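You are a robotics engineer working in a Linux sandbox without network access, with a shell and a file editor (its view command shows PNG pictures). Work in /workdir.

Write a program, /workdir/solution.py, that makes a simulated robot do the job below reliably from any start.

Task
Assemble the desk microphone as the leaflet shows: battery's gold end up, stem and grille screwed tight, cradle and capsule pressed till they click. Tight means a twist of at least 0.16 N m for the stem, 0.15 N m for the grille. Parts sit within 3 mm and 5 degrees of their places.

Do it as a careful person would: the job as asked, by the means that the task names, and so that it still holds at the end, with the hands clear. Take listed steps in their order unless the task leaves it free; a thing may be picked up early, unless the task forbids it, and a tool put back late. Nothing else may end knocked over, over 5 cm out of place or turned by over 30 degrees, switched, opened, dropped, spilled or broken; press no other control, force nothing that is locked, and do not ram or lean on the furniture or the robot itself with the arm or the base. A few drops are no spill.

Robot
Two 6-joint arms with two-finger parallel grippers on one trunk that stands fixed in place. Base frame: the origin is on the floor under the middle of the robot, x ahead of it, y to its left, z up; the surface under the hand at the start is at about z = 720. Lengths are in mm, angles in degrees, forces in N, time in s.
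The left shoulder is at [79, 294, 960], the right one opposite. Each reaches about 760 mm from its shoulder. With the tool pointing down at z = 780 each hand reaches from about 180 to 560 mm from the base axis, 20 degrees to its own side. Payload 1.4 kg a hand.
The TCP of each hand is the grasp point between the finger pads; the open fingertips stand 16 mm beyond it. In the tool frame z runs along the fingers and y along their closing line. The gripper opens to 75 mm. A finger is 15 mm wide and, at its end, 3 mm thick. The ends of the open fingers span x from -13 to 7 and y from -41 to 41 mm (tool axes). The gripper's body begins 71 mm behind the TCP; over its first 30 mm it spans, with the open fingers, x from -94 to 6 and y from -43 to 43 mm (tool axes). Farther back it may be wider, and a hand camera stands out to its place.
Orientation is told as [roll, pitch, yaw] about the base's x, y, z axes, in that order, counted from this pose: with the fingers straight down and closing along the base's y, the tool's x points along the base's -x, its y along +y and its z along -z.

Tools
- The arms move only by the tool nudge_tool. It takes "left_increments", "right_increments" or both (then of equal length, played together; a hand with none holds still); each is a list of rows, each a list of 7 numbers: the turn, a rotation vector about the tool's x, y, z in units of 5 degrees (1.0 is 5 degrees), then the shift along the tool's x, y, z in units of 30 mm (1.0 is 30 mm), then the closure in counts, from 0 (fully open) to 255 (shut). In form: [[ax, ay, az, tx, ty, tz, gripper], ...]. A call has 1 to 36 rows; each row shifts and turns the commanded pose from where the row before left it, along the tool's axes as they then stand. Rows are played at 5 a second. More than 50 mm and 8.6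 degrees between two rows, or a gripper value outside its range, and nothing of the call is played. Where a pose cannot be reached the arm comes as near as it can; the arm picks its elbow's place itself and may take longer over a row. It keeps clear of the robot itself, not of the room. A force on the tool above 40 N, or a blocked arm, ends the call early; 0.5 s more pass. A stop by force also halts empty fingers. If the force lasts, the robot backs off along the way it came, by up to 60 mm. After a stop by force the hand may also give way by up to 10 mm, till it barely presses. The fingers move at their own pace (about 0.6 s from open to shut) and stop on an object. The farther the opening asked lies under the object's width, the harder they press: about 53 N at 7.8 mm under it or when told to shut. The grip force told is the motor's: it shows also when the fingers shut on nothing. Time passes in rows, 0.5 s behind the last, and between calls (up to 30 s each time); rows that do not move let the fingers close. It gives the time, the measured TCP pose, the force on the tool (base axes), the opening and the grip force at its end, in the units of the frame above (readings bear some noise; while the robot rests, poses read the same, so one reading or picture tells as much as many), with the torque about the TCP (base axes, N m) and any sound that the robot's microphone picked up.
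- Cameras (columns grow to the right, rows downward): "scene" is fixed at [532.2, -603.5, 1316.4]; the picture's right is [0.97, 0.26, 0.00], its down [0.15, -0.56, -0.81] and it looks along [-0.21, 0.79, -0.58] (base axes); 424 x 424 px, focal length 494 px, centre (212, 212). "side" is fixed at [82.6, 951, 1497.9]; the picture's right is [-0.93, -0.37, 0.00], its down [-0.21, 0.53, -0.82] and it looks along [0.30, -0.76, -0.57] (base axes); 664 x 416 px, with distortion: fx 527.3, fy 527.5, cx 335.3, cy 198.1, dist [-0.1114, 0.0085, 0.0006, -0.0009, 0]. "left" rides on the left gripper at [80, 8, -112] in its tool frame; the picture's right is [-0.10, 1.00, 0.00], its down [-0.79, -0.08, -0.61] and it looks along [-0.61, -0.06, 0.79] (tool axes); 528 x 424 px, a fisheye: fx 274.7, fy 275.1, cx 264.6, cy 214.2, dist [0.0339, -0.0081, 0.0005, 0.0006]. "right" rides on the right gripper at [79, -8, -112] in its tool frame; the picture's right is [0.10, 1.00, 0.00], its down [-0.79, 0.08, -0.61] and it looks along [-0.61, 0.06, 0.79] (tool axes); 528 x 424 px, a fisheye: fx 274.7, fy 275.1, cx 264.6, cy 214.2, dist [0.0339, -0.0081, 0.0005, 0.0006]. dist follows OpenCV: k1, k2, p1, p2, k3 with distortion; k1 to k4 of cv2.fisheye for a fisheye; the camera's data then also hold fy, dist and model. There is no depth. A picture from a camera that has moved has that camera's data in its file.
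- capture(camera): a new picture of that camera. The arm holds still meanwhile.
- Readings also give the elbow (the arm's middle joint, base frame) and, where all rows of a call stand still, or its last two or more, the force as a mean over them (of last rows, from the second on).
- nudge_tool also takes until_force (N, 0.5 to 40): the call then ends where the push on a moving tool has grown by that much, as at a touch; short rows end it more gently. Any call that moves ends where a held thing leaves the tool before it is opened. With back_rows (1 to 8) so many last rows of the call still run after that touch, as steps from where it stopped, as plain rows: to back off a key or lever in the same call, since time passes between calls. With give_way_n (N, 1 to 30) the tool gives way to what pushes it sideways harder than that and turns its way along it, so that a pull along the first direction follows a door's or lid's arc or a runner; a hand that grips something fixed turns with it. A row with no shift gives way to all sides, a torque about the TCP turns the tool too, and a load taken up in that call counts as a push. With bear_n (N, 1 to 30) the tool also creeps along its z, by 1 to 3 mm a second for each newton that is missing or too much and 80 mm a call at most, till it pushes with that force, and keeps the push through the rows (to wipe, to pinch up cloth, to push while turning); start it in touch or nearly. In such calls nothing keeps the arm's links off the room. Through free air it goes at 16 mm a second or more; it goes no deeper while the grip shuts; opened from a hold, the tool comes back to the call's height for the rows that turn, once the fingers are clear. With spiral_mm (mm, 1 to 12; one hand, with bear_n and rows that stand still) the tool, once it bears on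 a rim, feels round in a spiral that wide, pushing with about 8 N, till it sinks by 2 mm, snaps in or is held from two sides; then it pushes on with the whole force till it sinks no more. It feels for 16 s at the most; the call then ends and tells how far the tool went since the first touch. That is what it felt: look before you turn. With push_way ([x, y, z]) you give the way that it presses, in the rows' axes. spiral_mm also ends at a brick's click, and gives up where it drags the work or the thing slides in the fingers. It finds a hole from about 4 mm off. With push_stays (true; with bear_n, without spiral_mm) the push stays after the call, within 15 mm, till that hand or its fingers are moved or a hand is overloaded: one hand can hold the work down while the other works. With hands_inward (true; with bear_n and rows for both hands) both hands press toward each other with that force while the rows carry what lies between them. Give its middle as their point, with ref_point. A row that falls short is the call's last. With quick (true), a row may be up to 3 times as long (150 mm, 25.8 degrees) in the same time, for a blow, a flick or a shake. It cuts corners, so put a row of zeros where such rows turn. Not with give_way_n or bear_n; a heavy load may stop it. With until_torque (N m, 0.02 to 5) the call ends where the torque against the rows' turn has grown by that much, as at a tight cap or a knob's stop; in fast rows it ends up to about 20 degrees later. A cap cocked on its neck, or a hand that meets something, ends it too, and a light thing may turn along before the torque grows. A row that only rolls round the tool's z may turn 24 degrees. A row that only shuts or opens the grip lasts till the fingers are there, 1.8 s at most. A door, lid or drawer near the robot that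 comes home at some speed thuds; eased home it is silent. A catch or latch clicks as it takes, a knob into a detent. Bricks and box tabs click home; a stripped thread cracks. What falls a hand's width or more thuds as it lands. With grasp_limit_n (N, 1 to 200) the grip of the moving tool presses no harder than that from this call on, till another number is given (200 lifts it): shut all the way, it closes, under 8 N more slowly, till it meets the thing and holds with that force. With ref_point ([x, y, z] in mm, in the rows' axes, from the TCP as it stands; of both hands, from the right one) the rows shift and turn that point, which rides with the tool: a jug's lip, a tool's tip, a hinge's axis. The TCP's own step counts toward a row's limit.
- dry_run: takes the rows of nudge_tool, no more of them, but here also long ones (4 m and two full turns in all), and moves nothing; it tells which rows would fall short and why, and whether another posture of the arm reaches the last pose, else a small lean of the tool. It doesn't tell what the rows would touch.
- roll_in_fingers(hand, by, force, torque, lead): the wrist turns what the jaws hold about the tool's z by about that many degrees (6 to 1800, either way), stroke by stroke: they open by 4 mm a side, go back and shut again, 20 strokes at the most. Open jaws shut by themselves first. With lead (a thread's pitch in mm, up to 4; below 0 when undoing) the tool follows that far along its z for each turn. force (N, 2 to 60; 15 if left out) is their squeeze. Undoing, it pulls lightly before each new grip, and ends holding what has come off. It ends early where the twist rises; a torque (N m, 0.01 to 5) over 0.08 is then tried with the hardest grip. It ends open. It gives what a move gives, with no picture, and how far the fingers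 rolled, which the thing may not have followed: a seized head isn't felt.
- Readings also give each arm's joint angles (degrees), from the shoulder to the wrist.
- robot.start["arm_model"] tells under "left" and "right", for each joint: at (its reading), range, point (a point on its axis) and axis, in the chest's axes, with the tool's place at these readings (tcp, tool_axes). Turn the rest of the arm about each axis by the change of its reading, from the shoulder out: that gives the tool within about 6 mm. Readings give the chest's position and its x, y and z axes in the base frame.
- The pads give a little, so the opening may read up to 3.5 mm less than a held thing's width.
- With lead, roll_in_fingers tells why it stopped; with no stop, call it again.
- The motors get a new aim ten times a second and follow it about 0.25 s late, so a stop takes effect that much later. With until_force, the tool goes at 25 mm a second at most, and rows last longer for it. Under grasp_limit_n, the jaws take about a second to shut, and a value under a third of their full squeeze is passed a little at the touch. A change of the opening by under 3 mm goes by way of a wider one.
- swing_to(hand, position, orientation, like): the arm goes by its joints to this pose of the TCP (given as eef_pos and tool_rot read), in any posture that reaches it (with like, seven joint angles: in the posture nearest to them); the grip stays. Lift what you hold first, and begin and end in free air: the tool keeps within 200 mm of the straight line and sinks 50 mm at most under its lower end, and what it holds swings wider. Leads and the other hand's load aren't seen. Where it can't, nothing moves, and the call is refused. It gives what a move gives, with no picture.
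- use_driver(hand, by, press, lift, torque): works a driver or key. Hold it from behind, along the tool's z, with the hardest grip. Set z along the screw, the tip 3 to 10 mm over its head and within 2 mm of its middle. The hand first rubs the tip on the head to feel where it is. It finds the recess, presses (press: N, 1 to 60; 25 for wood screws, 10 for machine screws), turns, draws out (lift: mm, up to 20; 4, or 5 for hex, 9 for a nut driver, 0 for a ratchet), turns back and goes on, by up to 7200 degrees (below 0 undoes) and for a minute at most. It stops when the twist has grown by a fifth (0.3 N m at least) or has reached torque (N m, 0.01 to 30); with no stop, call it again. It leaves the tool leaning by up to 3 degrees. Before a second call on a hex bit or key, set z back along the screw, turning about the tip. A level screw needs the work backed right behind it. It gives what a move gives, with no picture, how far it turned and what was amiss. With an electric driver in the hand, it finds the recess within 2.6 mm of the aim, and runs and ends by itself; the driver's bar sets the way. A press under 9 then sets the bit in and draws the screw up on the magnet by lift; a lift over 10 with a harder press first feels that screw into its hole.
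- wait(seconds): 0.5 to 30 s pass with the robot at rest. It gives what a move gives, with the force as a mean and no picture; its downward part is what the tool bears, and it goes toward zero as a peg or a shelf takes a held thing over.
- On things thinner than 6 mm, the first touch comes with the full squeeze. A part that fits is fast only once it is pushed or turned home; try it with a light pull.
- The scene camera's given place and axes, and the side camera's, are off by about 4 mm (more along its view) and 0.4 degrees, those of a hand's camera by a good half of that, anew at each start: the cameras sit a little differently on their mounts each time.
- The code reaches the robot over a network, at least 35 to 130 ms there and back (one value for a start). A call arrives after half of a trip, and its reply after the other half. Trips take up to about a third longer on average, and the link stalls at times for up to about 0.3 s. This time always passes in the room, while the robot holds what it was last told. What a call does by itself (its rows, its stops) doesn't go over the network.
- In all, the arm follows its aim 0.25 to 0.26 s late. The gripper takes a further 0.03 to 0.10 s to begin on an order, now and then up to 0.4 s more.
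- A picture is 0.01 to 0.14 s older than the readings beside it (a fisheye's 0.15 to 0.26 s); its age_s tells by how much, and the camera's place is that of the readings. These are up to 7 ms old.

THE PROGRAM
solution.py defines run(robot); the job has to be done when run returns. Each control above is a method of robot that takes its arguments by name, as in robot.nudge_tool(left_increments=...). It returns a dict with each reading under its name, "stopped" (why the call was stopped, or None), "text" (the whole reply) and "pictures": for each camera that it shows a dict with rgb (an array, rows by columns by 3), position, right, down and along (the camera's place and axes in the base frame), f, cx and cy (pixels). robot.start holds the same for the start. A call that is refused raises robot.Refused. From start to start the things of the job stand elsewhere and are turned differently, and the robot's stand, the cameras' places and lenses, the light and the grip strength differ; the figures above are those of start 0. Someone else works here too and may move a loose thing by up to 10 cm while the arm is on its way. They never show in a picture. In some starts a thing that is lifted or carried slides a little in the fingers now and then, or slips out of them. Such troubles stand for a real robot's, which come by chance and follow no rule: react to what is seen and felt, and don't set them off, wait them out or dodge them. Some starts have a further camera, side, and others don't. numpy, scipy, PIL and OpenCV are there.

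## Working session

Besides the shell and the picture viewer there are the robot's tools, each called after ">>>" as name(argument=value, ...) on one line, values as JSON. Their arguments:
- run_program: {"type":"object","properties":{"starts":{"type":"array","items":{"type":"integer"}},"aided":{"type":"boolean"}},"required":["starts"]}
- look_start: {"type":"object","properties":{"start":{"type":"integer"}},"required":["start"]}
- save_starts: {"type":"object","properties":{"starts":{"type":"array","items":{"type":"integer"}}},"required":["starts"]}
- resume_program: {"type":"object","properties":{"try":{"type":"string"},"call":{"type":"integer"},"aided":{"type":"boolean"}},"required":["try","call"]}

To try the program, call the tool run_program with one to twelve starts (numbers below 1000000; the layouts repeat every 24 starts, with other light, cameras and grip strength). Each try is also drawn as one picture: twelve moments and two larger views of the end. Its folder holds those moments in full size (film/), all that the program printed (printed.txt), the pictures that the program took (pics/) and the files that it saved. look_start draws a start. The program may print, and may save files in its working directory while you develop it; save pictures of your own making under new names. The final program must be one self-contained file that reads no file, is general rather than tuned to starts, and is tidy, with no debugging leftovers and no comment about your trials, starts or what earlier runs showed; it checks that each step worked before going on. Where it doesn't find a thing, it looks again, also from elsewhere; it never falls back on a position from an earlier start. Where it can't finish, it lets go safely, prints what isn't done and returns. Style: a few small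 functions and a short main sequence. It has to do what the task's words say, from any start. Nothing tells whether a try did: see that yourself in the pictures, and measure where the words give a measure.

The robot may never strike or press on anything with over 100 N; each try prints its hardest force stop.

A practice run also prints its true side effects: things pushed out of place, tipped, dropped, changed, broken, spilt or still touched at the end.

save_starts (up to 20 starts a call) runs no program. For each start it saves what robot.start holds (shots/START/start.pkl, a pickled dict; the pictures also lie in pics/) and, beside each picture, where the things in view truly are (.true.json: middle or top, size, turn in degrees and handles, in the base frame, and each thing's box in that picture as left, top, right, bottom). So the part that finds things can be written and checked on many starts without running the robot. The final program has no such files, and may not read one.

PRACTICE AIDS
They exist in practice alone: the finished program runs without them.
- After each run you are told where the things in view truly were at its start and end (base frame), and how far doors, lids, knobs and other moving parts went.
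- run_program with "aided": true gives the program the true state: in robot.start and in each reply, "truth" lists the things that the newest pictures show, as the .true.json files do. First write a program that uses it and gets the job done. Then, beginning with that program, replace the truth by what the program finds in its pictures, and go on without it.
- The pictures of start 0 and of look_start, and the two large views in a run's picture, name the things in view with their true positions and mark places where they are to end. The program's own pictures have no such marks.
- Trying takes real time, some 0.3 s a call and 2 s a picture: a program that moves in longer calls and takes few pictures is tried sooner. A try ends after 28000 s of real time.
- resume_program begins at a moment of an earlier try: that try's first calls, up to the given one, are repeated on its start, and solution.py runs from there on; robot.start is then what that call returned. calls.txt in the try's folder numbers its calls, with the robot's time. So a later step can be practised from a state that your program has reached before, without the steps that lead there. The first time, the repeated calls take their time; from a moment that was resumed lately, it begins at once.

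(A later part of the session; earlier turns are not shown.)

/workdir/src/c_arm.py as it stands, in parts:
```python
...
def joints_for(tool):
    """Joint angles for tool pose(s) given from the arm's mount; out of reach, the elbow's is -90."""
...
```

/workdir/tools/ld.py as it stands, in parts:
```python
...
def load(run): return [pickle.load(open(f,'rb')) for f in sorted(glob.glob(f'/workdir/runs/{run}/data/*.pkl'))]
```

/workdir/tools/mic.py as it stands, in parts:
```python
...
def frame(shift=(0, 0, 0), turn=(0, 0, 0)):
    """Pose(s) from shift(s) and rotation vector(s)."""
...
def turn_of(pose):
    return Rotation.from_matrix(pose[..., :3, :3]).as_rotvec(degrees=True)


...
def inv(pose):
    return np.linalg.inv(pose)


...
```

```bash
cd /workdir && cat > tools/k2.py <<'EOF'
from h import *
import glob
from scipy.optimize import least_squares
D={}
for f in sorted(glob.glob('view/cams_*.pkl')):
    for d in pickle.load(open(f,'rb')):
        if d['n'][0]>=.7*d['n'][1] and np.sqrt(np.diag(d['cov'])[:3]).max()<2: D.setdefault((f[-6:-4],d['side']),[]).append(d)
if __name__=='__main__':
  for key in [('79','left'),('79','right'),('84','left')]:
    print(key,D[key][0]['local'][:3,3]-D[key][0]['nominal'][:3,3])
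    for d in D[key][:24]:
        tool=d['cam']@inv(d['local'])
        print(d['k'],'q',d['q'].round(),'dpos',(tool-d['read'])[:3,3].round(),'rot(tool)',turn_of(inv(d['read'])@tool),'dq',joints_for(frame(-d['mount'])@tool)-d['q'],d['held'] or '')
EOF
tools/py tools/k2.py | sed 's/  */ /g; s/\. / /g; s/\[ /[/g'
```

```text
('79', 'left') [-0.7 0.4 1.9]
004 q [-17 -6 28 -30 -1 -8.] dpos [-2 -1 1.] rot(tool) [-0.3 -2.4 -2.5] dq [0.2 -2.8 2.1 -1.8 -0 2.4] 
007 q [-14 6 17 -40 3 6.] dpos [-2 -1 2.] rot(tool) [0.5 -2.5 -2.6] dq [0.2 -2.8 2.9 -2.6 -0.3 2.3] 
008 q [-45 41 1 -40 1 -3.] dpos [-5 -3 -3.] rot(tool) [-0.4 -2.4 -2.4] dq [-0.7 -2 3.9 -4.2 0.3 3 ] 
009 q [-44 45 2 -44 0 -4.] dpos [-4 -2 -3.] rot(tool) [-0.6 -2.4 -2.5] dq [-0.5 -2 3.9 -4.3 0.5 3 ] 
011 q [-43 53 -22 -28 -1 95.] dpos [-0 -4 -3.] rot(tool) [2.3 -0.3 -2.6] dq [-0.6 -2.1 4.5 -4.6 0.6 3.2] stem
027 q [-36 26 26 -49 -1 -72.] dpos [-3 -1 -2.] rot(tool) [-2.8 -0.1 -2.5] dq [-0.7 -1.7 3.2 -4.2 0.8 3.2] 
028 q [-36 30 28 -55 -1 -72.] dpos [-3 -1 -2.] rot(tool) [-2.6 -0.1 -2.3] dq [-0.7 -1.5 3 -3.9 0.8 3 ] 
030 q [-43 50 -26 -21 -2 95.] dpos [-1 -4 -3.] rot(tool) [2.6 -0.5 -2.3] dq [-0.7 -2.7 5.3 -5.1 0.8 3.1] cradle
089 q [-10 33 -7 -28 -25 99.] dpos [2 6 -5.] rot(tool) [1.8 1.7 -1.7] dq [1.2 -1.4 4 -4.3 -1.4 1.3] 
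090 q [-12 34 -3 -33 -25 100.] dpos [-0 -1 3.] rot(tool) [2.5 -0.1 -1.5] dq [-0.3 -2.7 3.6 -3.8 0.6 3 ] 
092 q [-33 49 -34 -21 -24 107.] dpos [-1 -2 -2.] rot(tool) [2.5 0.1 -1.7] dq [-0.5 -3.7 7 -6.2 0.8 3.3] shield
113 q [-16 33 -6 -30 -17 103.] dpos [-2 -2 3.] rot(tool) [2.9 -0.3 -1.6] dq [-0.8 -3.3 4.4 -4.2 1 3.2] shield
119 q [-9 30 1 -37 -37 98.] dpos [-3 -1 1.] rot(tool) [2.2 0 -0.8] dq [-0.4 -2.8 4.2 -4.4 0.4 2.9] shield
122 q [-5 31 2 -35 -37 93.] dpos [-2 0 1.] rot(tool) [2.1 0.1 -0.9] dq [-0.1 -2.5 3.9 -4.1 0.1 2.5] 
124 q [-6 33 4 -38 -34 92.] dpos [-2 1 3.] rot(tool) [2.6 -0.4 -1.1] dq [-0.1 -3.2 4.2 -4.1 0.6 2.9] 
('79', 'right') [4.9 -0.7 -1.4]
003 q [49 23 -3 -24 -3 -24.] dpos [-8 11 1.] rot(tool) [-0.6 -4.8 1.7] dq [2.6 -3.8 4.7 -5.3 -1.9 -4 ] 
005 q [17 -4 28 -29 0 -7.] dpos [-2 3 1.] rot(tool) [0.1 -4.8 1.5] dq [1.1 -4.8 3.7 -3.6 -1 -2.5] 
006 q [40 28 -12 -31 -6 -19.] dpos [-7 9 4.] rot(tool) [-0.4 -4.9 2 ] dq [2.1 -4.6 6.5 -6.3 -2 -3.4] 
015 q [43 36 5 -36 1 103.] dpos [-4 8 3.] rot(tool) [4.1 2.4 1.4] dq [1.9 -3.2 4.8 -6.1 -1.4 -3.4] 
017 q [43 41 9 -45 2 103.] dpos [-3 7 3.] rot(tool) [4.2 2.3 1.7] dq [1.7 -3 4.7 -6.4 -1.3 -3.4] 
034 q [16 24 25 -45 2 -1.] dpos [-2 2 -1.] rot(tool) [0.9 -4.7 1.7] dq [0.8 -4.2 5.4 -5.8 -1.1 -2.6] 
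035 q [16 28 27 -50 2 -0.] dpos [-2 4 -2.] rot(tool) [1 -4.5 1.4] dq [1.2 -3.6 5 -5.9 -1 -2.7] 
037 q [32 39 -15 -20 2 -46.] dpos [-4 7 -1.] rot(tool) [-2.4 -4.4 1.6] dq [1.6 -5 7.4 -7.2 -1.6 -3.3] body
041 q [18 54 -26 -23 2 103.] dpos [-2 3 4.] rot(tool) [4.5 2.2 1.6] dq [1 -5.4 9.2 -8.7 -1.3 -2.7] 
044 q [31 29 -11 -14 1 -94.] dpos [-3 8 1.] rot(tool) [-4.8 -1.1 1.7] dq [1.9 -4.6 6.1 -6.2 -1.5 -3.6] battery
046 q [36 21 -0 -34 3 5.] dpos [-6 7 3.] rot(tool) [1.8 -4.4 1.5] dq [1.8 -4.3 5.4 -5.6 -2 -3.5] battery
047 q [28 27 -13 -11 9 -97.] dpos [-3 8 1.] rot(tool) [-4.5 -0.9 0.8] dq [2 -4.3 5.5 -5.9 -1.6 -3.4] battery
051 q [31 61 -30 -28 -10 99.] dpos [-4 6 4.] rot(tool) [4.5 2 2.5] dq [1.3 -5.1 9.4 -8.9 -1.4 -2.9] 
053 q [31 64 -30 -31 -10 99.] dpos [-4 5 3.] rot(tool) [4 1.8 2.5] dq [1.2 -4.3 8.3 -8.1 -1.2 -2.9] capsule
054 q [47 30 -8 -18 -9 94.] dpos [-6 8 2.] rot(tool) [4.4 1.5 3.1] dq [2 -3.3 4.6 -5.6 -1.3 -4.3] capsule
058 q [3 40 8 -65 4 7.] dpos [-3 1 5.] rot(tool) [1.2 -4.4 1.7] dq [0.2 -4 6.7 -7.2 -0.7 -2.1] 
061 q [36 20 1 -38 1 -0.] dpos [-6 7 4.] rot(tool) [1.1 -4.6 1.4] dq [1.8 -4.4 5.5 -5.7 -1.8 -3.1] sleeve
068 q [36 29 -17 -20 1 -0.] dpos [-6 8 1.] rot(tool) [1.2 -4.6 1.2] dq [1.9 -4.7 6.5 -6.4 -1.7 -3.1] grille
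072 q [42 28 -11 -13 2 103.] dpos [-5 8 2.] rot(tool) [4.2 2.5 1.4] dq [2.1 -3.9 5.6 -6.4 -1.5 -3.6] 
074 q [42 30 -3 -22 2 103.] dpos [-4 8 2.] rot(tool) [4.1 2.6 1.4] dq [2.1 -3.4 5.1 -6.2 -1.7 -3.6] 
085 q [22 20 7 -33 40 74.] dpos [-4 2 1.] rot(tool) [3.5 0.4 -1.3] dq [1.1 -4.2 5.4 -6.2 -1.6 -2.8] 
087 q [26 23 10 -42 39 70.] dpos [-5 4 1.] rot(tool) [3.4 0 -1.4] dq [1.4 -4.1 5.7 -6.8 -1.5 -2.9] 
('84', 'left') [-0.7 -1.1 2 ]
003 q [-55 6 17 -42 12 28.] dpos [-0 9 -7.] rot(tool) [-0.4 2.2 1.8] dq [1.1 0.6 0.6 0.8 -0.9 -2.4] 
004 q [-18 -6 28 -34 0 -4.] dpos [-3 2 -3.] rot(tool) [1.3 1.2 1.1] dq [0.9 0.5 0.1 0.7 -1.3 -2 ] 
007 q [-15 5 18 -44 4 9.] dpos [-4 3 -3.] rot(tool) [1.1 1.7 1.2] dq [1 0.5 -0.1 1.1 -1.6 -2 ] 
009 q [-36 36 -21 -45 11 19.] dpos [1 8 -7.] rot(tool) [0.4 2.7 1.7] dq [1.2 1.7 -2 2.5 -1.8 -2.3] 
010 q [-11 36 -25 -33 3 7.] dpos [-2 2 -3.] rot(tool) [0.9 2.2 1.3] dq [0.5 1.8 -2.6 2.8 -1.3 -1.6] 
012 q [7 31 20 -52 2 3.] dpos [-1 -0 -0.] rot(tool) [2 1.4 1 ] dq [0.8 1 -1.4 1.7 -2 -1.8] 
015 q [-26 51 -19 -34 2 -92.] dpos [1 7 -4.] rot(tool) [1.6 -1.7 0.8] dq [1.4 1.4 -1.9 2.2 -1.6 -2.2] stem
019 q [-21 51 -24 -27 12 100.] dpos [-2 2 -2.] rot(tool) [-1.8 0.9 1.6] dq [0.6 1.5 -2.2 2.3 -1.1 -1.9] 
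020 q [-20 52 -20 -32 12 100.] dpos [-2 3 -2.] rot(tool) [-2.1 1.1 1.4] dq [0.7 1.7 -2.7 2.8 -1.4 -1.8] 
024 q [-19 54 -18 -36 12 98.] dpos [-2 3 -3.] rot(tool) [-1.9 1.1 1.7] dq [0.7 1.7 -2.7 2.6 -1.3 -2.1] 
036 q [-20 -5 28 -33 3 11.] dpos [-3 4 -1.] rot(tool) [1.1 1.8 1.5] dq [1.2 0.7 -0.5 1.4 -1.6 -2.6] 
038 q [-46 32 -17 -32 15 40.] dpos [-2 9 -7.] rot(tool) [-0.6 1.8 2.2] dq [0.8 0.2 0.9 0.5 -0.9 -2.5] 
039 q [-15 7 16 -44 4 9.] dpos [-4 3 -3.] rot(tool) [1.3 1.7 1.8] dq [0.9 0.5 -0.1 1.1 -1.8 -2.5] 
042 q [-12 38 -28 -32 4 7.] dpos [-3 5 -4.] rot(tool) [1.4 1.8 1.6] dq [0.9 0.8 -0.8 1.5 -1.9 -2.3] 
043 q [5 54 -22 -56 1 -1.] dpos [-2 2 -5.] rot(tool) [2.3 2.1 1.3] dq [0.9 2.1 -3.3 3.3 -2.6 -2.1] 
046 q [-21 37 -3 -57 5 8.] dpos [-3 5 -5.] rot(tool) [1.1 1.8 1.7] dq [0.8 0.8 -0.6 1.4 -1.6 -2.4] cradle
052 q [-21 25 7 -66 4 9.] dpos [-2 6 -7.] rot(tool) [0.9 2.1 1.8] dq [0.9 1.1 -0.8 1.6 -1.7 -2.5] body
054 q [-21 27 10 -72 5 8.] dpos [-3 5 -7.] rot(tool) [0.9 1.7 1.9] dq [0.8 0.7 -0.1 0.9 -1.6 -2.4] body
057 q [-21 20 17 -74 4 9.] dpos [-3 5 -7.] rot(tool) [0.9 1.6 1.9] dq [0.8 0.5 0.3 0.6 -1.6 -2.4] 
058 q [-35 15 36 -78 2 5.] dpos [0 8 -6.] rot(tool) [1.2 1.9 1.7] dq [1.7 1.1 -0.5 1.2 -2 -3.2] 
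059 q [-35 20 37 -83 2 5.] dpos [0 8 -5.] rot(tool) [1.1 2 1.7] dq [1.7 1.1 -0.7 1.4 -1.9 -3.1] 
060 q [-37 16 36 -77 8 20.] dpos [-1 8 -5.] rot(tool) [0.5 2.2 1.9] dq [1.5 1 -0.4 1.2 -1.8 -3 ] 
061 q [-36 20 36 -82 8 20.] dpos [-1 8 -5.] rot(tool) [0.8 2.3 1.9] dq [1.5 0.9 -0.5 1.4 -2.1 -3 ] 
062 q [-32 16 36 -76 -6 -16.] dpos [-0 7 -5.] rot(tool) [1.7 1.5 1.6] dq [1.4 1.1 -0.7 1.7 -1.8 -3.1] 
```

```bash
cd /workdir && ls && ls src tools && wc -l src/*.py && cat src/a_geom.py src/c_arm.py
```

```text
pics
runs
shots
solution.py
src
src_old
src_old2
src_old3
src_old4
src_old5
src_old6
start0
state_a.pkl
state_b.pkl
state_c.pkl
state_d.pkl
state_e.pkl
state_f.pkl
state_g.pkl
state_h.pkl
state_i.pkl
state_j.pkl
state_k.pkl
state_l.pkl
state_m.pkl
state_n.pkl
state_o.pkl
state_p.pkl
state_q.pkl
tools
view
src:
a_geom.py
b_vision.py
c_arm.py
d_move.py
e_find.py
f_world.py
g_plan.py
h_job.py

tools:
__pycache__
ba.py
build.sh
c1.py
c2.py
c3.py
c4.py
c5.py
c6.py
c7.py
c8.py
dev.py
dev_solution.py
dv.py
ed.py
h.py
k1.py
k2.py
kin.py
last.sh
ld.py
lg.sh
m.py
mic.py
mic_old.py
mont.py
p1.py
p2.py
p3.py
py
replay.py
st.sh
summ.py
sv.py
t1.py
t10.py
t11.py
t12.py
t13.py
t14.py
t15.py
t16.py
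t17.py
t18.py
t19.py
t2.py
t20.py
t21.py
t22.py
t23.py
t24.py
t25.py
t26.py
t27.py
t3.py
t4.py
t5.py
t6.py
t7.py
t8.py
t9.py
vis.py
  206 src/a_geom.py
  261 src/b_vision.py
  112 src/c_arm.py
  207 src/d_move.py
  144 src/e_find.py
  172 src/f_world.py
  120 src/g_plan.py
  329 src/h_job.py
 1551 total
"""Assembles the desk microphone with two light arms and their hand cameras.

Lengths are in mm, angles in degrees, poses are 4x4 matrices in the base frame.
The arms' readings are some degrees off, so every picture is matched against edge models of the
parts, and a Kalman filter estimates the parts' poses and each arm's errors together.
"""
import functools
import itertools
from collections import namedtuple

import cv2
import numpy as np
from scipy.ndimage import distance_transform_edt
from scipy.spatial import ConvexHull
from scipy.spatial.distance import cdist
from scipy.spatial.transform import Rotation

TABLE_Z = 720.0
X, Y, Z = np.eye(3)
RANDOM = np.random.default_rng(0)


class Trouble(Exception):
    """A step did not work."""


# ---------------------------------------------------------------------------------- poses

def frame(shift=(0, 0, 0), turn=(0, 0, 0)):
    """Pose(s) from shift(s) and rotation vector(s)."""
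    shift, turn = np.broadcast_arrays(np.asarray(shift, float), np.asarray(turn, float))
    pose = np.zeros(shift.shape[:-1] + (4, 4))
    rotation = Rotation.from_rotvec(np.radians(turn).reshape(-1, 3))
    pose[..., :3, :3] = rotation.as_matrix().reshape(shift.shape + (3,))
    pose[..., :3, 3], pose[..., 3, 3] = shift, 1
    return pose


def spin(axis, angle):
    return frame(turn=np.multiply.outer(angle, axis))


def turn_of(pose):
    return Rotation.from_matrix(pose[..., :3, :3]).as_rotvec(degrees=True)


def carry(pose, points):
    """Points (n, 3) given in the frame of pose(s), in the frame that those are given in."""
    return points @ np.swapaxes(pose[..., :3, :3], -1, -2) + pose[..., None, :3, 3]


def inv(pose):
    return np.linalg.inv(pose)


def norm(vectors):
    return np.linalg.norm(vectors, axis=-1)


def adjoint(pose):
    """Maps a small shift and turn along a pose's own axes to the same about the base's origin."""
    axes = pose[:3, :3]
    lever = np.radians(np.cross(pose[:3, 3], axes.T).T)
    return np.block([[axes, lever], [np.zeros((3, 3)), axes]])


def apart(one, other):
    """The distance and the angle between two poses."""
    way = inv(one) @ other
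    return np.array([norm(way[..., :3, 3]).max(), norm(turn_of(way)).max()])


def straight(start, end, shift, turn):
    """Poses on the straight way from start to end, at most such a shift and turn apart."""
    shares = np.linspace(0, 1, int(max(apart(start, end) / (shift, turn))) + 2)[1:, None]
    poses = start @ frame(turn=shares * turn_of(inv(start) @ end))
    poses[:, :3, 3] += shares * (end[:3, 3] - start[:3, 3])
    return poses


def raised(pose, height):
    return frame(np.multiply.outer(height, Z)) @ pose


# --------------------------------------------------------------------------------- shapes

def ring(radius, z, centre=(0, 0), count=32):
    angles = np.linspace(0, 2 * np.pi, count, endpoint=False)
    return np.c_[radius * np.cos(angles) + centre[0], radius * np.sin(angles) + centre[1],
                 np.full(count, z)]


def lathe(*profile, centre=(0, 0)):
    return np.vstack([ring(radius, z, centre) for radius, z in profile])


def oblong(x0, x1, y0, y1, z, corner=0.0):
    """A level rectangle with rounded corners."""
    arc = ring(corner, z, count=16) if corner else np.tile([0.0, 0, z], (16, 1))
    centres = [(x1 - corner, y1 - corner), (x0 + corner, y1 - corner),
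               (x0 + corner, y0 + corner), (x1 - corner, y0 + corner)]
    return np.array([arc[(4 * k + j) % 16] + [*centres[k], 0] for k in range(4) for j in range(5)])


def box(x0, x1, y0, y1, z0, z1):
    return np.array(list(itertools.product((x0, x1), (y0, y1), (z0, z1))), float)


def along(start, end, spacing):
    """Rows of (point, direction) along a line."""
    length, count = norm(end - start), max(1, round(norm((end - start) / spacing)))
    return [[*(start + (end - start) * (k + 0.5) / count), *((end - start) / length)]
            for k in range(count) if length > 0.1]


class Shape:
    """Convex solids, and closed lines on them that show as edges."""

    def __init__(self, solids, lines=(), sunk=(), spacing=3.0, outlined=True):
        self.solids = [np.array(solid, float) for solid in solids]
        self.planes, edges = [], []
        for solid in self.solids:
            hull = ConvexHull(solid)
            self.planes.append(np.unique(hull.equations.round(3), axis=0))
            for face, k in itertools.product(range(len(hull.simplices) * outlined), range(3)):
                other = hull.neighbors[face, k]
                sides = hull.equations[[face, other], :3]
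                if other > face and sides[0] @ sides[1] < 0.9999:
                    ends = solid[np.delete(hull.simplices[face], k)]
                    edges += [[*row, *sides.ravel(), 1.5] for row in along(*ends, spacing)]
        for depth, group in ((1.5, lines), (10, sunk)):
            for line in map(np.array, group):
                for ends in zip(line, np.roll(line, -1, axis=0)[:len(line) - (len(line) == 2)]):
                    edges += [[*row, *Z, *-Z, depth] for row in along(*ends, spacing)]
        self.edges = np.array(edges).reshape(-1, 13)
        self.height = max(solid[:, 2].max() for solid in self.solids)

    def edges_from(self, eye):
        """Points, directions and depths below the surface of the lines and the outline."""
        view = eye - self.edges[:, :3]
        one, other = ((view * self.edges[:, k:k + 3]).sum(1) for k in (6, 9))
        edges = self.edges[one * other < 0]
        return edges[:, :3], edges[:, 3:6], edges[:, 12]

    def hides(self, points, eye, depths, grown):
        """Whether the solids, grown by so much, stand between the eye and the points."""
        view = eye - points
        starts = points + view * (depths / norm(view))[:, None]
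        hidden = np.zeros(len(points), bool)
        for planes in self.planes:
            rate = view @ planes[:, :3].T + 1e-9
            crossing = (grown - planes[:, 3] - starts @ planes[:, :3].T) / rate
            enter = np.where(rate < 0, crossing, 0).max(1).clip(0)
            hidden |= enter < np.where(rate > 0, crossing, 1).min(1).clip(None, 1)
        return hidden

    def distance(self, points):
        """A lower bound on the points' distance from the solids."""
        result = np.full(points.shape[:-1], np.inf)
        for solid, planes in zip(self.solids, self.planes):
            gap = norm(np.maximum(0, np.maximum(solid.min(0) - points, points - solid.max(0))))
            near = gap < 75
            faces = (points[near] @ planes[:, :3].T + planes[:, 3]).max(-1)
            gap[near] = np.where(faces > 0, np.maximum(faces, gap[near]), faces)
            result = np.minimum(result, gap)
        return result


def finger(side):
    """A finger in the tool's frame, with its pad in the plane y = 0."""
    tip = [(-8, 0, 15.4), (5.3, 0, 15.4), (5.4, 2.1, 15.4), (-8, 2.1, 15.4)]
    waist = [(-29, 0, -16.7), (7.6, 0, -16.7), (7.6, 6.1, -16.7), (-29, 6.1, -16.7)]
    root = [(-52, 0, -50), (7.9, 0, -50), (7.9, 19.8, -50), (-52, 19.8, -50)]
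    lines = [[(-7.7, 0, 13.9), (-39.4, 0, -32)], [(5.44, 2.2, 14.24), (7.61, 6.12, -16.7)],
             [(7.61, 6.12, -16.7), (7.88, 19.79, -49.9)], [(-5.9, 0.23, 15), (-0.9, 0.35, 15.36)]]
    solids = [tip + waist, waist + root, box(-94, 11, 0, 23, -72, -50)]
    return Shape([np.array(solid) * (1, side, 1) for solid in solids],
                 [np.array(line) * (1, side, 1) for line in lines], outlined=False)


STUD, SOCKET, PLATE = 11.5, -46.5, 17.5       # on the foot: two places along its y, and its top
SHEET = np.array([(-210.4, -60.3, 4.7), (210.4, -60.3, 4.7), (210.4, 17.2, 295), (-210.4, 17.2, 295)])
DISC = [carry(frame((0, 0, 146), (90, 0, 0)), ring(30, z)) for z in (-3.8, 3.8)]
SHAPES = {
    "foot": Shape([np.vstack([oblong(-w, w, -w - 11.6, w + 11.6, z, 12)
                              for w, z in ((51, 0), (52, 1.5), (52, 15.8), (50.5, PLATE))]),
                   lathe((4.8, PLATE), (4.8, 29), (4, 30), centre=(0, STUD))],
                  [oblong(-6.6, 6.6, SOCKET - 4.6, SOCKET + 4.6, PLATE)], spacing=5),
    "stem": Shape([lathe((13, 0), (13, 35.3), (12.4, 36)), lathe((5.9, 36), (5.9, 46.8), (4.8, 48))],
                  [ring(12.5, 36), ring(4.8, 48, count=12)]),
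    "cradle": Shape([lathe((12, 0), (12, 12)), lathe((26.7, 12), (26.7, 40.7))], [ring(22.1, 41), ring(26.7, 40.7)]),
    "body": Shape([lathe((20, 0), (20.9, 1.3), (20.9, 59), (19.5, 61)), lathe((18.5, 61), (18.5, 70.9))],
                  [ring(13.65, 70.8), ring(18.4, 70.9)], sunk=[ring(7.5, 64, count=16)]),
    "battery": Shape([lathe((6.9, 0.4), (6.9, 48.7))], [ring(6.75, 48.7, count=16), ring(6.95, 33.6, count=16)]),
    "capsule": Shape([lathe((12.9, 0), (12.9, 30), (11, 32))], [ring(10.5, 32.1)]),
    "sleeve": Shape([lathe((17.4, 0), (17.4, 29.2), (15, 32))], [ring(17.4, 29.2)]),
    "grille": Shape([lathe((22, 0), (22, 43.4), (19, 47))], [ring(19, 47), ring(21.9, 43.4)]),
    "shield": Shape([box(-6, 6, -4, 4, 1.3, 14), box(-7, 7, -5, 5, 14, 29.5), lathe((3.5, 29.5), (3.5, 117)),
                     np.vstack(DISC)], [oblong(-7, 7, -5, 5, 29.5)], spacing=(3, 1, 7)),
    "holder": Shape([np.vstack([oblong(-86, 38, -18, 18, z, 4) for z in (0, 16.2)])],
                    [oblong(-86, 38, -18, 18, 16.2, 4), ring(7.5, 16.2, (-66, 0), 16)], spacing=6),
    "leaflet": Shape([np.vstack([SHEET, oblong(-210, 210, -60, 60, 0)])], [SHEET], spacing=12,
                     outlined=False),
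}
FINGERS = {side: finger(side) for side in (-1, 1)}
PALM = Shape([box(-94, 8, -45, 45, -101, -58)], outlined=False)


# ----------------------------------------------------------------------------------- arms

DOWN = spin(Y, 180)                           # the tool pointing down, closing along y
AXES = np.array([Z, Y, Y, Y, X, Z])
LINKS = np.array([(0, 0, 0), (20, 0, 0), (0, 0, 264), (245, 0, 60), (0, 0, -74), (0, 0, 0)], float)
STRAIGHT = -76.2                              # the elbow's angle near which the readings are far off
FLANGE = frame((-44, 0, -166.3)) @ DOWN
LIMITS = np.array([(-140, 140), (-88, 118), (-56, 85), (-178, -2), (-88, 88), (-118, 118)], float)


def joint_frames(joints):
    """The frames of the six joints and the tool, from the arm's mount."""
    frames, pose = [], np.eye(4)
    for link, axis, angle in zip(LINKS, AXES, np.moveaxis(joints, -1, 0)):
        pose = pose @ frame(link, np.multiply.outer(angle, axis))
        frames.append(pose)
    return np.stack(frames + [pose @ FLANGE], axis=-3)


def joints_for(tool):
    """Joint angles for tool pose(s) given from the arm's mount; out of reach, the elbow's is -90."""
    wrist = tool @ inv(FLANGE)
    x, y, z = np.moveaxis(wrist[..., :3, 3], -1, 0)
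    swivel = np.degrees(np.arctan2(y, x))
    m = spin(Z, -swivel) @ wrist
    pitch = np.arctan2(m[..., 0, 2], m[..., 2, 2])
    out = np.hypot(x, y) - LINKS[1, 0] - LINKS[4, 2] * np.sin(pitch)
    up = z - LINKS[4, 2] * np.cos(pitch)
    upper, fore = norm(LINKS[2:4])
    cosine = (out ** 2 + up ** 2 - upper ** 2 - fore ** 2) / (2 * upper * fore)
    bend = np.arccos(cosine.clip(-1, 1))
    shoulder = np.arctan2(out, up) - np.arctan2(fore * np.sin(bend), upper + fore * np.cos(bend))
    elbow = np.where(cosine < 1, bend - np.arctan2(LINKS[3, 0], LINKS[3, 2]), -np.pi / 2)
    angles = [shoulder, elbow, pitch - shoulder - elbow, np.arcsin(-m[..., 1, 2].clip(-1, 1)),
              np.arctan2(m[..., 1, 0], m[..., 1, 1])]
    return np.stack([swivel, *map(np.degrees, angles)], axis=-1)


def sag_levers(joints):
    """The lever (m) of the hand's weight about each joint."""
    frames = joint_frames(joints)
    hand = carry(frames[..., 6, :, :], np.array([(-44.0, 0, -125)]))
    axes = (frames[..., :6, :3, :3] @ AXES[..., None])[..., 0]
    return (np.cross(hand - frames[..., :6, :3, 3], -Z) * axes).sum(-1) / 1000


class Kinematics:
    """An arm's estimated errors: joint offsets, sag, play and the shift of its mount."""

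    OFFSETS, SAG, PLAY, SHIFT = slice(0, 6), slice(6, 12), slice(12, 18), slice(18, 21)
    PLAY_SPREAD = np.array([0.25, 0.12, 0.18, 0.3, 0.3, 0.3])

    def __init__(self, side, estimate, start):
        self.side, self.estimate = side, estimate
        swivel, shoulder = np.array(start["arm_model"][side]["point"][:2]) + start["chest position"]
        self.mount = np.array([*swivel[:2], shoulder[2]])
        self.errors = np.zeros(21)
        self.errors[self.SAG], self.joints = (0, 1, 2, 8, 8, 0), np.zeros(6)
        self.index = estimate.add(self, np.r_[1, 1, 1, 3, 2, 2.5, 0, 1, 2, 6, 6, 0, self.PLAY_SPREAD, 3, 3, 6])
        self.take(start)

    def take(self, reading):
        axes = Rotation.from_euler("xyz", reading[f"{self.side}_tool_rot"], degrees=True)
        self.read = frame(reading[f"{self.side}_eef_pos"], axes.as_rotvec(degrees=True)) @ DOWN
        joints = joints_for(frame(-self.mount) @ self.read)
        kept = 1 / (1 + abs(joints - self.joints) / 4)
        self.joints, self.levers = joints, sag_levers(joints)
        self.errors[self.PLAY] *= kept
        self.estimate.loosen(self.index[self.PLAY], self.PLAY_SPREAD * np.sqrt(1 - kept ** 2), kept)
        self.nudge(0)

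    def doubt(self, times):
        self.estimate.loosen(self.index[self.PLAY], times * self.PLAY_SPREAD, 1)

    def bends(self, levers):
        return self.errors[self.OFFSETS] + self.errors[self.SAG] * levers + self.errors[self.PLAY]

    def nudge(self, step):
        self.errors += step
        self.base = frame(self.mount + self.errors[self.SHIFT])
        self.frames = self.base @ joint_frames(self.joints + self.bends(self.levers))
        self.pose = self.frames[6]

    def motion(self):
        turns = np.array([adjoint(pose)[:, 3:] @ axis for pose, axis in zip(self.frames, AXES)]).T
        motion = np.zeros((6, len(self.estimate.covariance)))
        motion[:, self.index] = np.hstack([turns, turns * self.levers, turns, np.eye(6, 3)])
        return motion

    def solve(self, poses):
        """The true joint angles that put the tool at these poses."""
        return joints_for(inv(self.base) @ poses)

    def joints_read(self, poses):
        joints = self.solve(poses)
        return joints - self.bends(sag_levers(joints))

    def readings_at(self, poses):
        """What the tool's pose reads at these true poses."""
        return frame(self.mount) @ joint_frames(self.joints_read(poses))[..., 6, :, :]

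    def slack(self, poses):
        """How far the joints are from their limits at these poses."""
        joints = self.joints_read(poses)
        return np.minimum((joints - LIMITS[:, 0]) / (1, 1, 2, 1, 1, 1), LIMITS[:, 1] - joints).min(-1)


def camera_pose(data):
    axes = Rotation.from_matrix(np.array([data["right"], data["down"], data["along"]]).T)
    return frame(data["position"], axes.as_rotvec(degrees=True))
```

```bash
cd /workdir && cat src/b_vision.py
```

```text
# ------------------------------------------------------------------------------- pictures

MATERIALS = {                                 # logs of brightness, redness and blueness; their spreads
    "table": (-0.15, -0.01, 0, 0.5, 0.035, 0.03), "mirror": (-0.5, -0.02, 0, 0.35, 0.04, 0.03),
    "steel": (-0.1, 0.13, 0.075, 0.45, 0.03, 0.035), "white": (0.25, 0.13, 0.06, 0.25, 0.04, 0.04),
    "dark": (-1.3, 0.14, 0.11, 0.7, 0.04, 0.04), "black": (-2.3, 0.13, 0.1, 0.4, 0.1, 0.07),
    "cord": (-1.7, 0.4, 0.02, 0.4, 0.2, 0.05), "blue": (-1.4, -0.27, 0.62, 0.45, 0.14, 0.2),
    "green": (-0.9, -0.45, -0.38, 0.4, 0.18, 0.15), "gold": (-0.5, 0.22, -0.62, 0.5, 0.08, 0.22),
    "orange": (-0.6, 0.72, -0.72, 0.7, 0.17, 0.22),
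}


class Picture:
    """A hand camera's fisheye picture, prepared for finding edges."""

    def __init__(self, data):
        self.data = data
        self.rgb = cv2.GaussianBlur(data["rgb"].astype(np.float32) / 255, (0, 0), 0.6)
        self.size = np.array(self.rgb.shape[1::-1])
        self.slopes = [cv2.Sobel(self.rgb, cv2.CV_32F, *order, ksize=1) / 2 for order in ((1, 0), (0, 1))]
        gain = 1 / (0.25 + cv2.blur(self.rgb.max(2), (9, 9)))
        across = [norm(self.slopes[0] * np.float32(np.cos(a)) + self.slopes[1] * np.float32(np.sin(a))) * gain
                  for a in np.arange(8) * np.pi / 8]
        clear = [np.maximum(across[k] - across[k - 4], 0) for k in range(8)]
        self.edginess = np.array([cv2.GaussianBlur(c / (c + 0.03), (0, 0), 0.7) for c in clear])

    def materials(self):
        """How well each pixel's colour, beside the green table's, fits each material (0 to 1)."""
        red, green, blue = np.moveaxis(np.log(self.rgb + 0.04), -1, 0)
        colours = np.dstack([green, red - green, blue - green])
        plain = colours[(green > -1.7) & (abs(colours[..., 1:]) < 0.35).all(-1)]
        greenness = -plain[:, 1:].mean(1)
        colours -= np.median(plain[greenness > np.percentile(greenness, 95) - 0.04], axis=0)
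        return {name: 1 / (1 + (norm((colours - row[:3]) / row[3:]) / 2.5) ** 4) for name, row in MATERIALS.items()}

    def project(self, points):
        """Pixels of points in the camera's frame."""
        data = self.data
        radius = norm(points[..., :2]) + 1e-9
        angle = np.arctan2(radius, points[..., 2])
        scale = angle * np.polyval([*data["dist"][::-1], 1], np.minimum(angle, 1.4) ** 2) / radius
        return points[..., :2] * scale[..., None] * (data["f"], data["fy"]) + (data["cx"] - 0.5, data["cy"] - 0.5)

    def shows(self, pixels):
        offset = np.abs(pixels - self.size / 2)
        return (offset < self.size / 2 - 4).all(-1) & (norm(offset) < 0.55 * self.size[0])

    def index(self, pixels):
        return tuple(np.moveaxis(np.rint(pixels).clip(0, self.size - 1).astype(int), -1, 0)[::-1])

    def edge_score(self, pixels, normals):
        """How clearly the picture has an edge across each normal (0 to 1)."""
        bins = np.rint(np.arctan2(normals[..., 1], normals[..., 0]) * 8 / np.pi).astype(int) % 8
        return self.edginess[(bins, *self.index(pixels))]

    def nearest_edges(self, pixels, normals, reach):
        """How far along each normal the best edge lies, and how much to trust it."""
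        steps = np.arange(-reach - 1, reach + 1.1, 0.5)
        probes = (pixels[:, None] + steps[:, None] * normals[:, None]).astype(np.float32)
        dx, dy = (cv2.remap(slope, probes, None, cv2.INTER_LINEAR) for slope in self.slopes)
        nx, ny = normals.T[..., None, None]
        across, lengthwise = norm(dx * nx + dy * ny), norm(dy * nx - dx * ny)
        mid = across[:, 2:-2]
        peak = (mid >= across[:, 1:-3]) & (mid > across[:, 3:-1]) & (mid > 1.5 * lengthwise[:, 2:-2])
        best = (peak * np.sqrt(mid) * np.exp(-0.5 * (steps[2:-2] / reach) ** 2)).argmax(1) + 2
        before, top, after = (across[np.arange(len(best)), best + k] for k in (-2, 0, 2))
        offsets = steps[best] + (0.5 * (before - after) / (before - 2 * top + after - 1e-9)).clip(-0.5, 0.5)
        return offsets, peak.any(1) * ((top - 0.008) / 0.04).clip(0, 1)


# --------------------------------------------------------------------------------- filter

class Filter:
    """The joint covariance of all that is estimated."""

    def __init__(self):
        self.covariance, self.members = np.zeros((0, 0)), []

    def add(self, member, spread):
        count = len(self.covariance)
        self.covariance = np.pad(self.covariance, (0, len(spread)))
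        self.members.append(member)
        index = np.arange(count, count + len(spread))
        self.loosen(index, spread)
        return index

    def loosen(self, index, spread, kept=0.0):
        """Keeps a share of these values' errors, and adds new ones."""
        self.covariance[:, index] *= kept
        self.covariance.T[:, index] *= kept
        self.covariance[index, index] += np.square(spread)

    def nudge(self, step):
        for member in self.members:
            member.nudge(step[member.index])

    def gain(self, rows):
        spread = self.covariance @ rows.T
        return np.linalg.solve(rows @ spread + np.eye(len(rows)), spread.T).T


class Body:
    """Something rigid whose pose is estimated, on its parent (None: the room)."""

    def __init__(self, name, shape, estimate):
        self.name, self.shape, self.estimate = name, shape, estimate
        self.parent, self.local, self.known, self.seen, self.rated, self.tries = None, np.eye(4), False, False, 0, 0
        self.index = estimate.add(self, np.zeros(6))
        self.freedom = np.array([1, 1, 0, 0, 0, name in ("foot", "holder", "leaflet")])

    @property
    def pose(self):
        return self.parent.pose @ self.local if self.parent else self.local

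    @property
    def root(self):
        """The body that it rides on in the end, or itself."""
        return self.parent.root if isinstance(self.parent, Body) else self

    def put(self, parent, local, spread):
        self.parent, self.local, self.known, self.seen = parent, local, True, False
        self.estimate.loosen(self.index, spread)

    def lose(self):
        """Takes the body to be somewhere on the table, most likely under where it was."""
        self.put(None, frame((*self.pose[:2, 3], TABLE_Z)), np.zeros(6))
        self.known = False

    def slacken(self, spread):
        """Lets the body have shifted and turned by so much in its parent's frame."""
        root = adjoint(inv(self.local)) * spread
        self.estimate.covariance[np.ix_(self.index, self.index)] += root @ root.T

    def slacken_own(self, spread):
        """Lets the body have shifted and turned by so much along its own axes."""
        self.estimate.loosen(self.index, spread, 1)

    def nudge(self, step):
        self.local = self.local @ frame(step[:3], step[3:])

    def motion(self):
        """How the body moves with each estimated value."""
        motion = self.parent.motion() if self.parent else np.zeros((6, len(self.estimate.covariance)))
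        motion[:, self.index] += adjoint(self.pose)
        return motion


def hidden(points, eye, bodies, depths=1.5):
    """Which points, each allowed to lie so deep under a surface, these bodies hide from an eye's pose."""
    result, depths = np.zeros(len(points), bool), np.broadcast_to(depths, len(points))
    for body in bodies:
        there, left = inv(body.pose), ~result
        result[left] = body.shape.hides(carry(there, points[left]), (there @ eye)[:3, 3], depths[left],
                                        2.0 if body.name == "hand" else -0.6)
    return result


class Sighting:
    """A body's visible edges in one picture."""

    def __init__(self, body, camera, picture, others):
        self.body, self.camera, self.picture = body, camera, picture
        view = inv(camera.pose) @ body.pose
        points, directions, depths = body.shape.edges_from(inv(view)[:3, 3])
        keep = picture.shows(picture.project(carry(view, points)))
        keep[keep] = ~hidden(carry(body.pose, points[keep]), camera.pose, others, depths[keep])
        self.points, self.directions = points[keep], directions[keep]
        self.share, self.score, self.seen = keep.sum() / max(len(keep), 1), 0.0, False

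    def linearise(self):
        """Pixels, edge normals, the pixels' change with the body's pose, and that pose's change
        with each estimated value."""
        view, project = inv(self.camera.pose) @ self.body.pose, self.picture.project
        pixels = project(carry(view, self.points))
        ahead = project(carry(view, self.points + 0.1 * self.directions)) - pixels
        normals = ahead[:, ::-1] * (1, -1) / (norm(ahead)[:, None] + 1e-12)
        steps = 0.01 * np.eye(6)
        change = (project(carry(view @ frame(steps[:, :3], steps[:, 3:]), self.points)) - pixels) / 0.01
        motion = adjoint(inv(self.body.pose)) @ (self.body.motion() - self.camera.motion())
        return pixels, normals, change, motion

    def search(self, spread=None):
        """Finds the step to the best fitting pose, within a spread or what the estimate allows."""
        if spread is None:
            motion = self.linearise()[3]
            values, vectors = np.linalg.eigh(motion @ self.body.estimate.covariance @ motion.T)
            spread = vectors * np.sqrt(values.clip(0))
        self.step, self.score, self.blur = best_step([self], spread)

    def equations(self, reach, step=np.zeros(6)):
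        """Six weighted equations on the estimated values, from the edges near the body's."""
        pixels, normals, change, motion = self.linearise()
        slopes = (change * normals).sum(-1).T
        offsets, trust = self.picture.nearest_edges(pixels + np.tensordot(step, change, 1), normals, reach)
        self.quality = np.mean(trust.clip(0, 0.3) / 0.3 * (abs(offsets) < 0.8))
        weights = trust / (1 + (3 * offsets / reach) ** 2) ** 2
        weights = np.sqrt(weights / (1 + weights.sum() / 30)) / 0.35
        basis, triangle = np.linalg.qr(slopes * weights[:, None])
        return triangle @ motion, basis.T @ (weights * (offsets + slopes @ step))

    def match(self, spread):
        """Searches for the body; the wider the search, the better it has to fit."""
        self.search(spread)
        rows, misses = self.equations(2, self.step)
        self.seen = self.score > np.interp(self.blur, (2, 8), (0.2, 0.45)) and self.quality > 0.3
        if self.seen and self.blur > 5 and self.body.name in PATCHES and self.body.parent is None:
            fit = self.body.pose @ frame(*np.split(self.step, 2))
            self.seen = likeness(PATCHES[self.body.name], fit, self.camera, self.picture) > 0.55
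        return rows, misses


def best_step(sightings, spread):
    """The step of a body, within a spread, that fits its edges best in all these sightings; the sum
    of their scores; and how many pixels wide the search was."""
    views, best, blur = [], np.zeros(6), 0
    for sighting in sightings:
        pixels, normals, change, _ = sighting.linearise()
        change = np.tensordot(spread.T, change, 1)
        views.append((sighting.picture, pixels, normals, change))
        blur = max(blur, np.sqrt((change ** 2).sum((0, 2)).mean()))
    for width, count in ((1.6, int(np.clip(40 * blur ** 2, 100, 5000))), (3 / max(blur, 3), 300), (1 / max(blur, 2), 200)):
        tries, scores = best + np.vstack([np.zeros(6), RANDOM.normal(0, width, (count, 6))]), np.zeros(count + 1)
        for picture, pixels, normals, change in views:
            scores += picture.edge_score(pixels + np.tensordot(tries, change, 1), normals).mean(1)
        winner = np.argmax(scores - 0.003 * (tries ** 2).sum(1))
        best = tries[winner]
    return spread @ best, scores[winner], blur


def absorb(estimate, camera, picture, bodies, others, spread=None):
    """Corrects the estimate by these bodies in a picture. Returns the sightings of those in view."""
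    prior, moved, sightings = estimate.covariance.copy(), 0, {}
    for body in bodies * 2:
        if body in sightings and (sightings[body].seen or sightings[body].blur < 3):
            continue
        sighting = Sighting(body, camera, picture, [other for other in others if not other.name == body.name == "hand"])
        if len(sighting.points) < 14:
            continue
        sightings[body] = sighting
        rows, misses = sighting.match(spread)
        if sighting.seen:
            body.seen = True
            gain = estimate.gain(rows)
            estimate.nudge(gain @ misses)
            estimate.covariance -= gain @ rows @ estimate.covariance
            moved = moved + gain @ misses
    seen = [sighting for sighting in sightings.values() if sighting.seen]
    if seen:
        estimate.covariance = prior
        for reach in (2.5, 2, 1.5, 1.5):
            rows, misses = map(np.concatenate, zip(*(sighting.equations(reach) for sighting in seen)))
            gain = estimate.gain(rows)
            step = gain @ (misses + rows @ moved) - moved
            estimate.nudge(step)
            moved = moved + step
        posterior = prior - gain @ rows @ prior
        estimate.covariance = (posterior + posterior.T) / 2
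    return sightings
```

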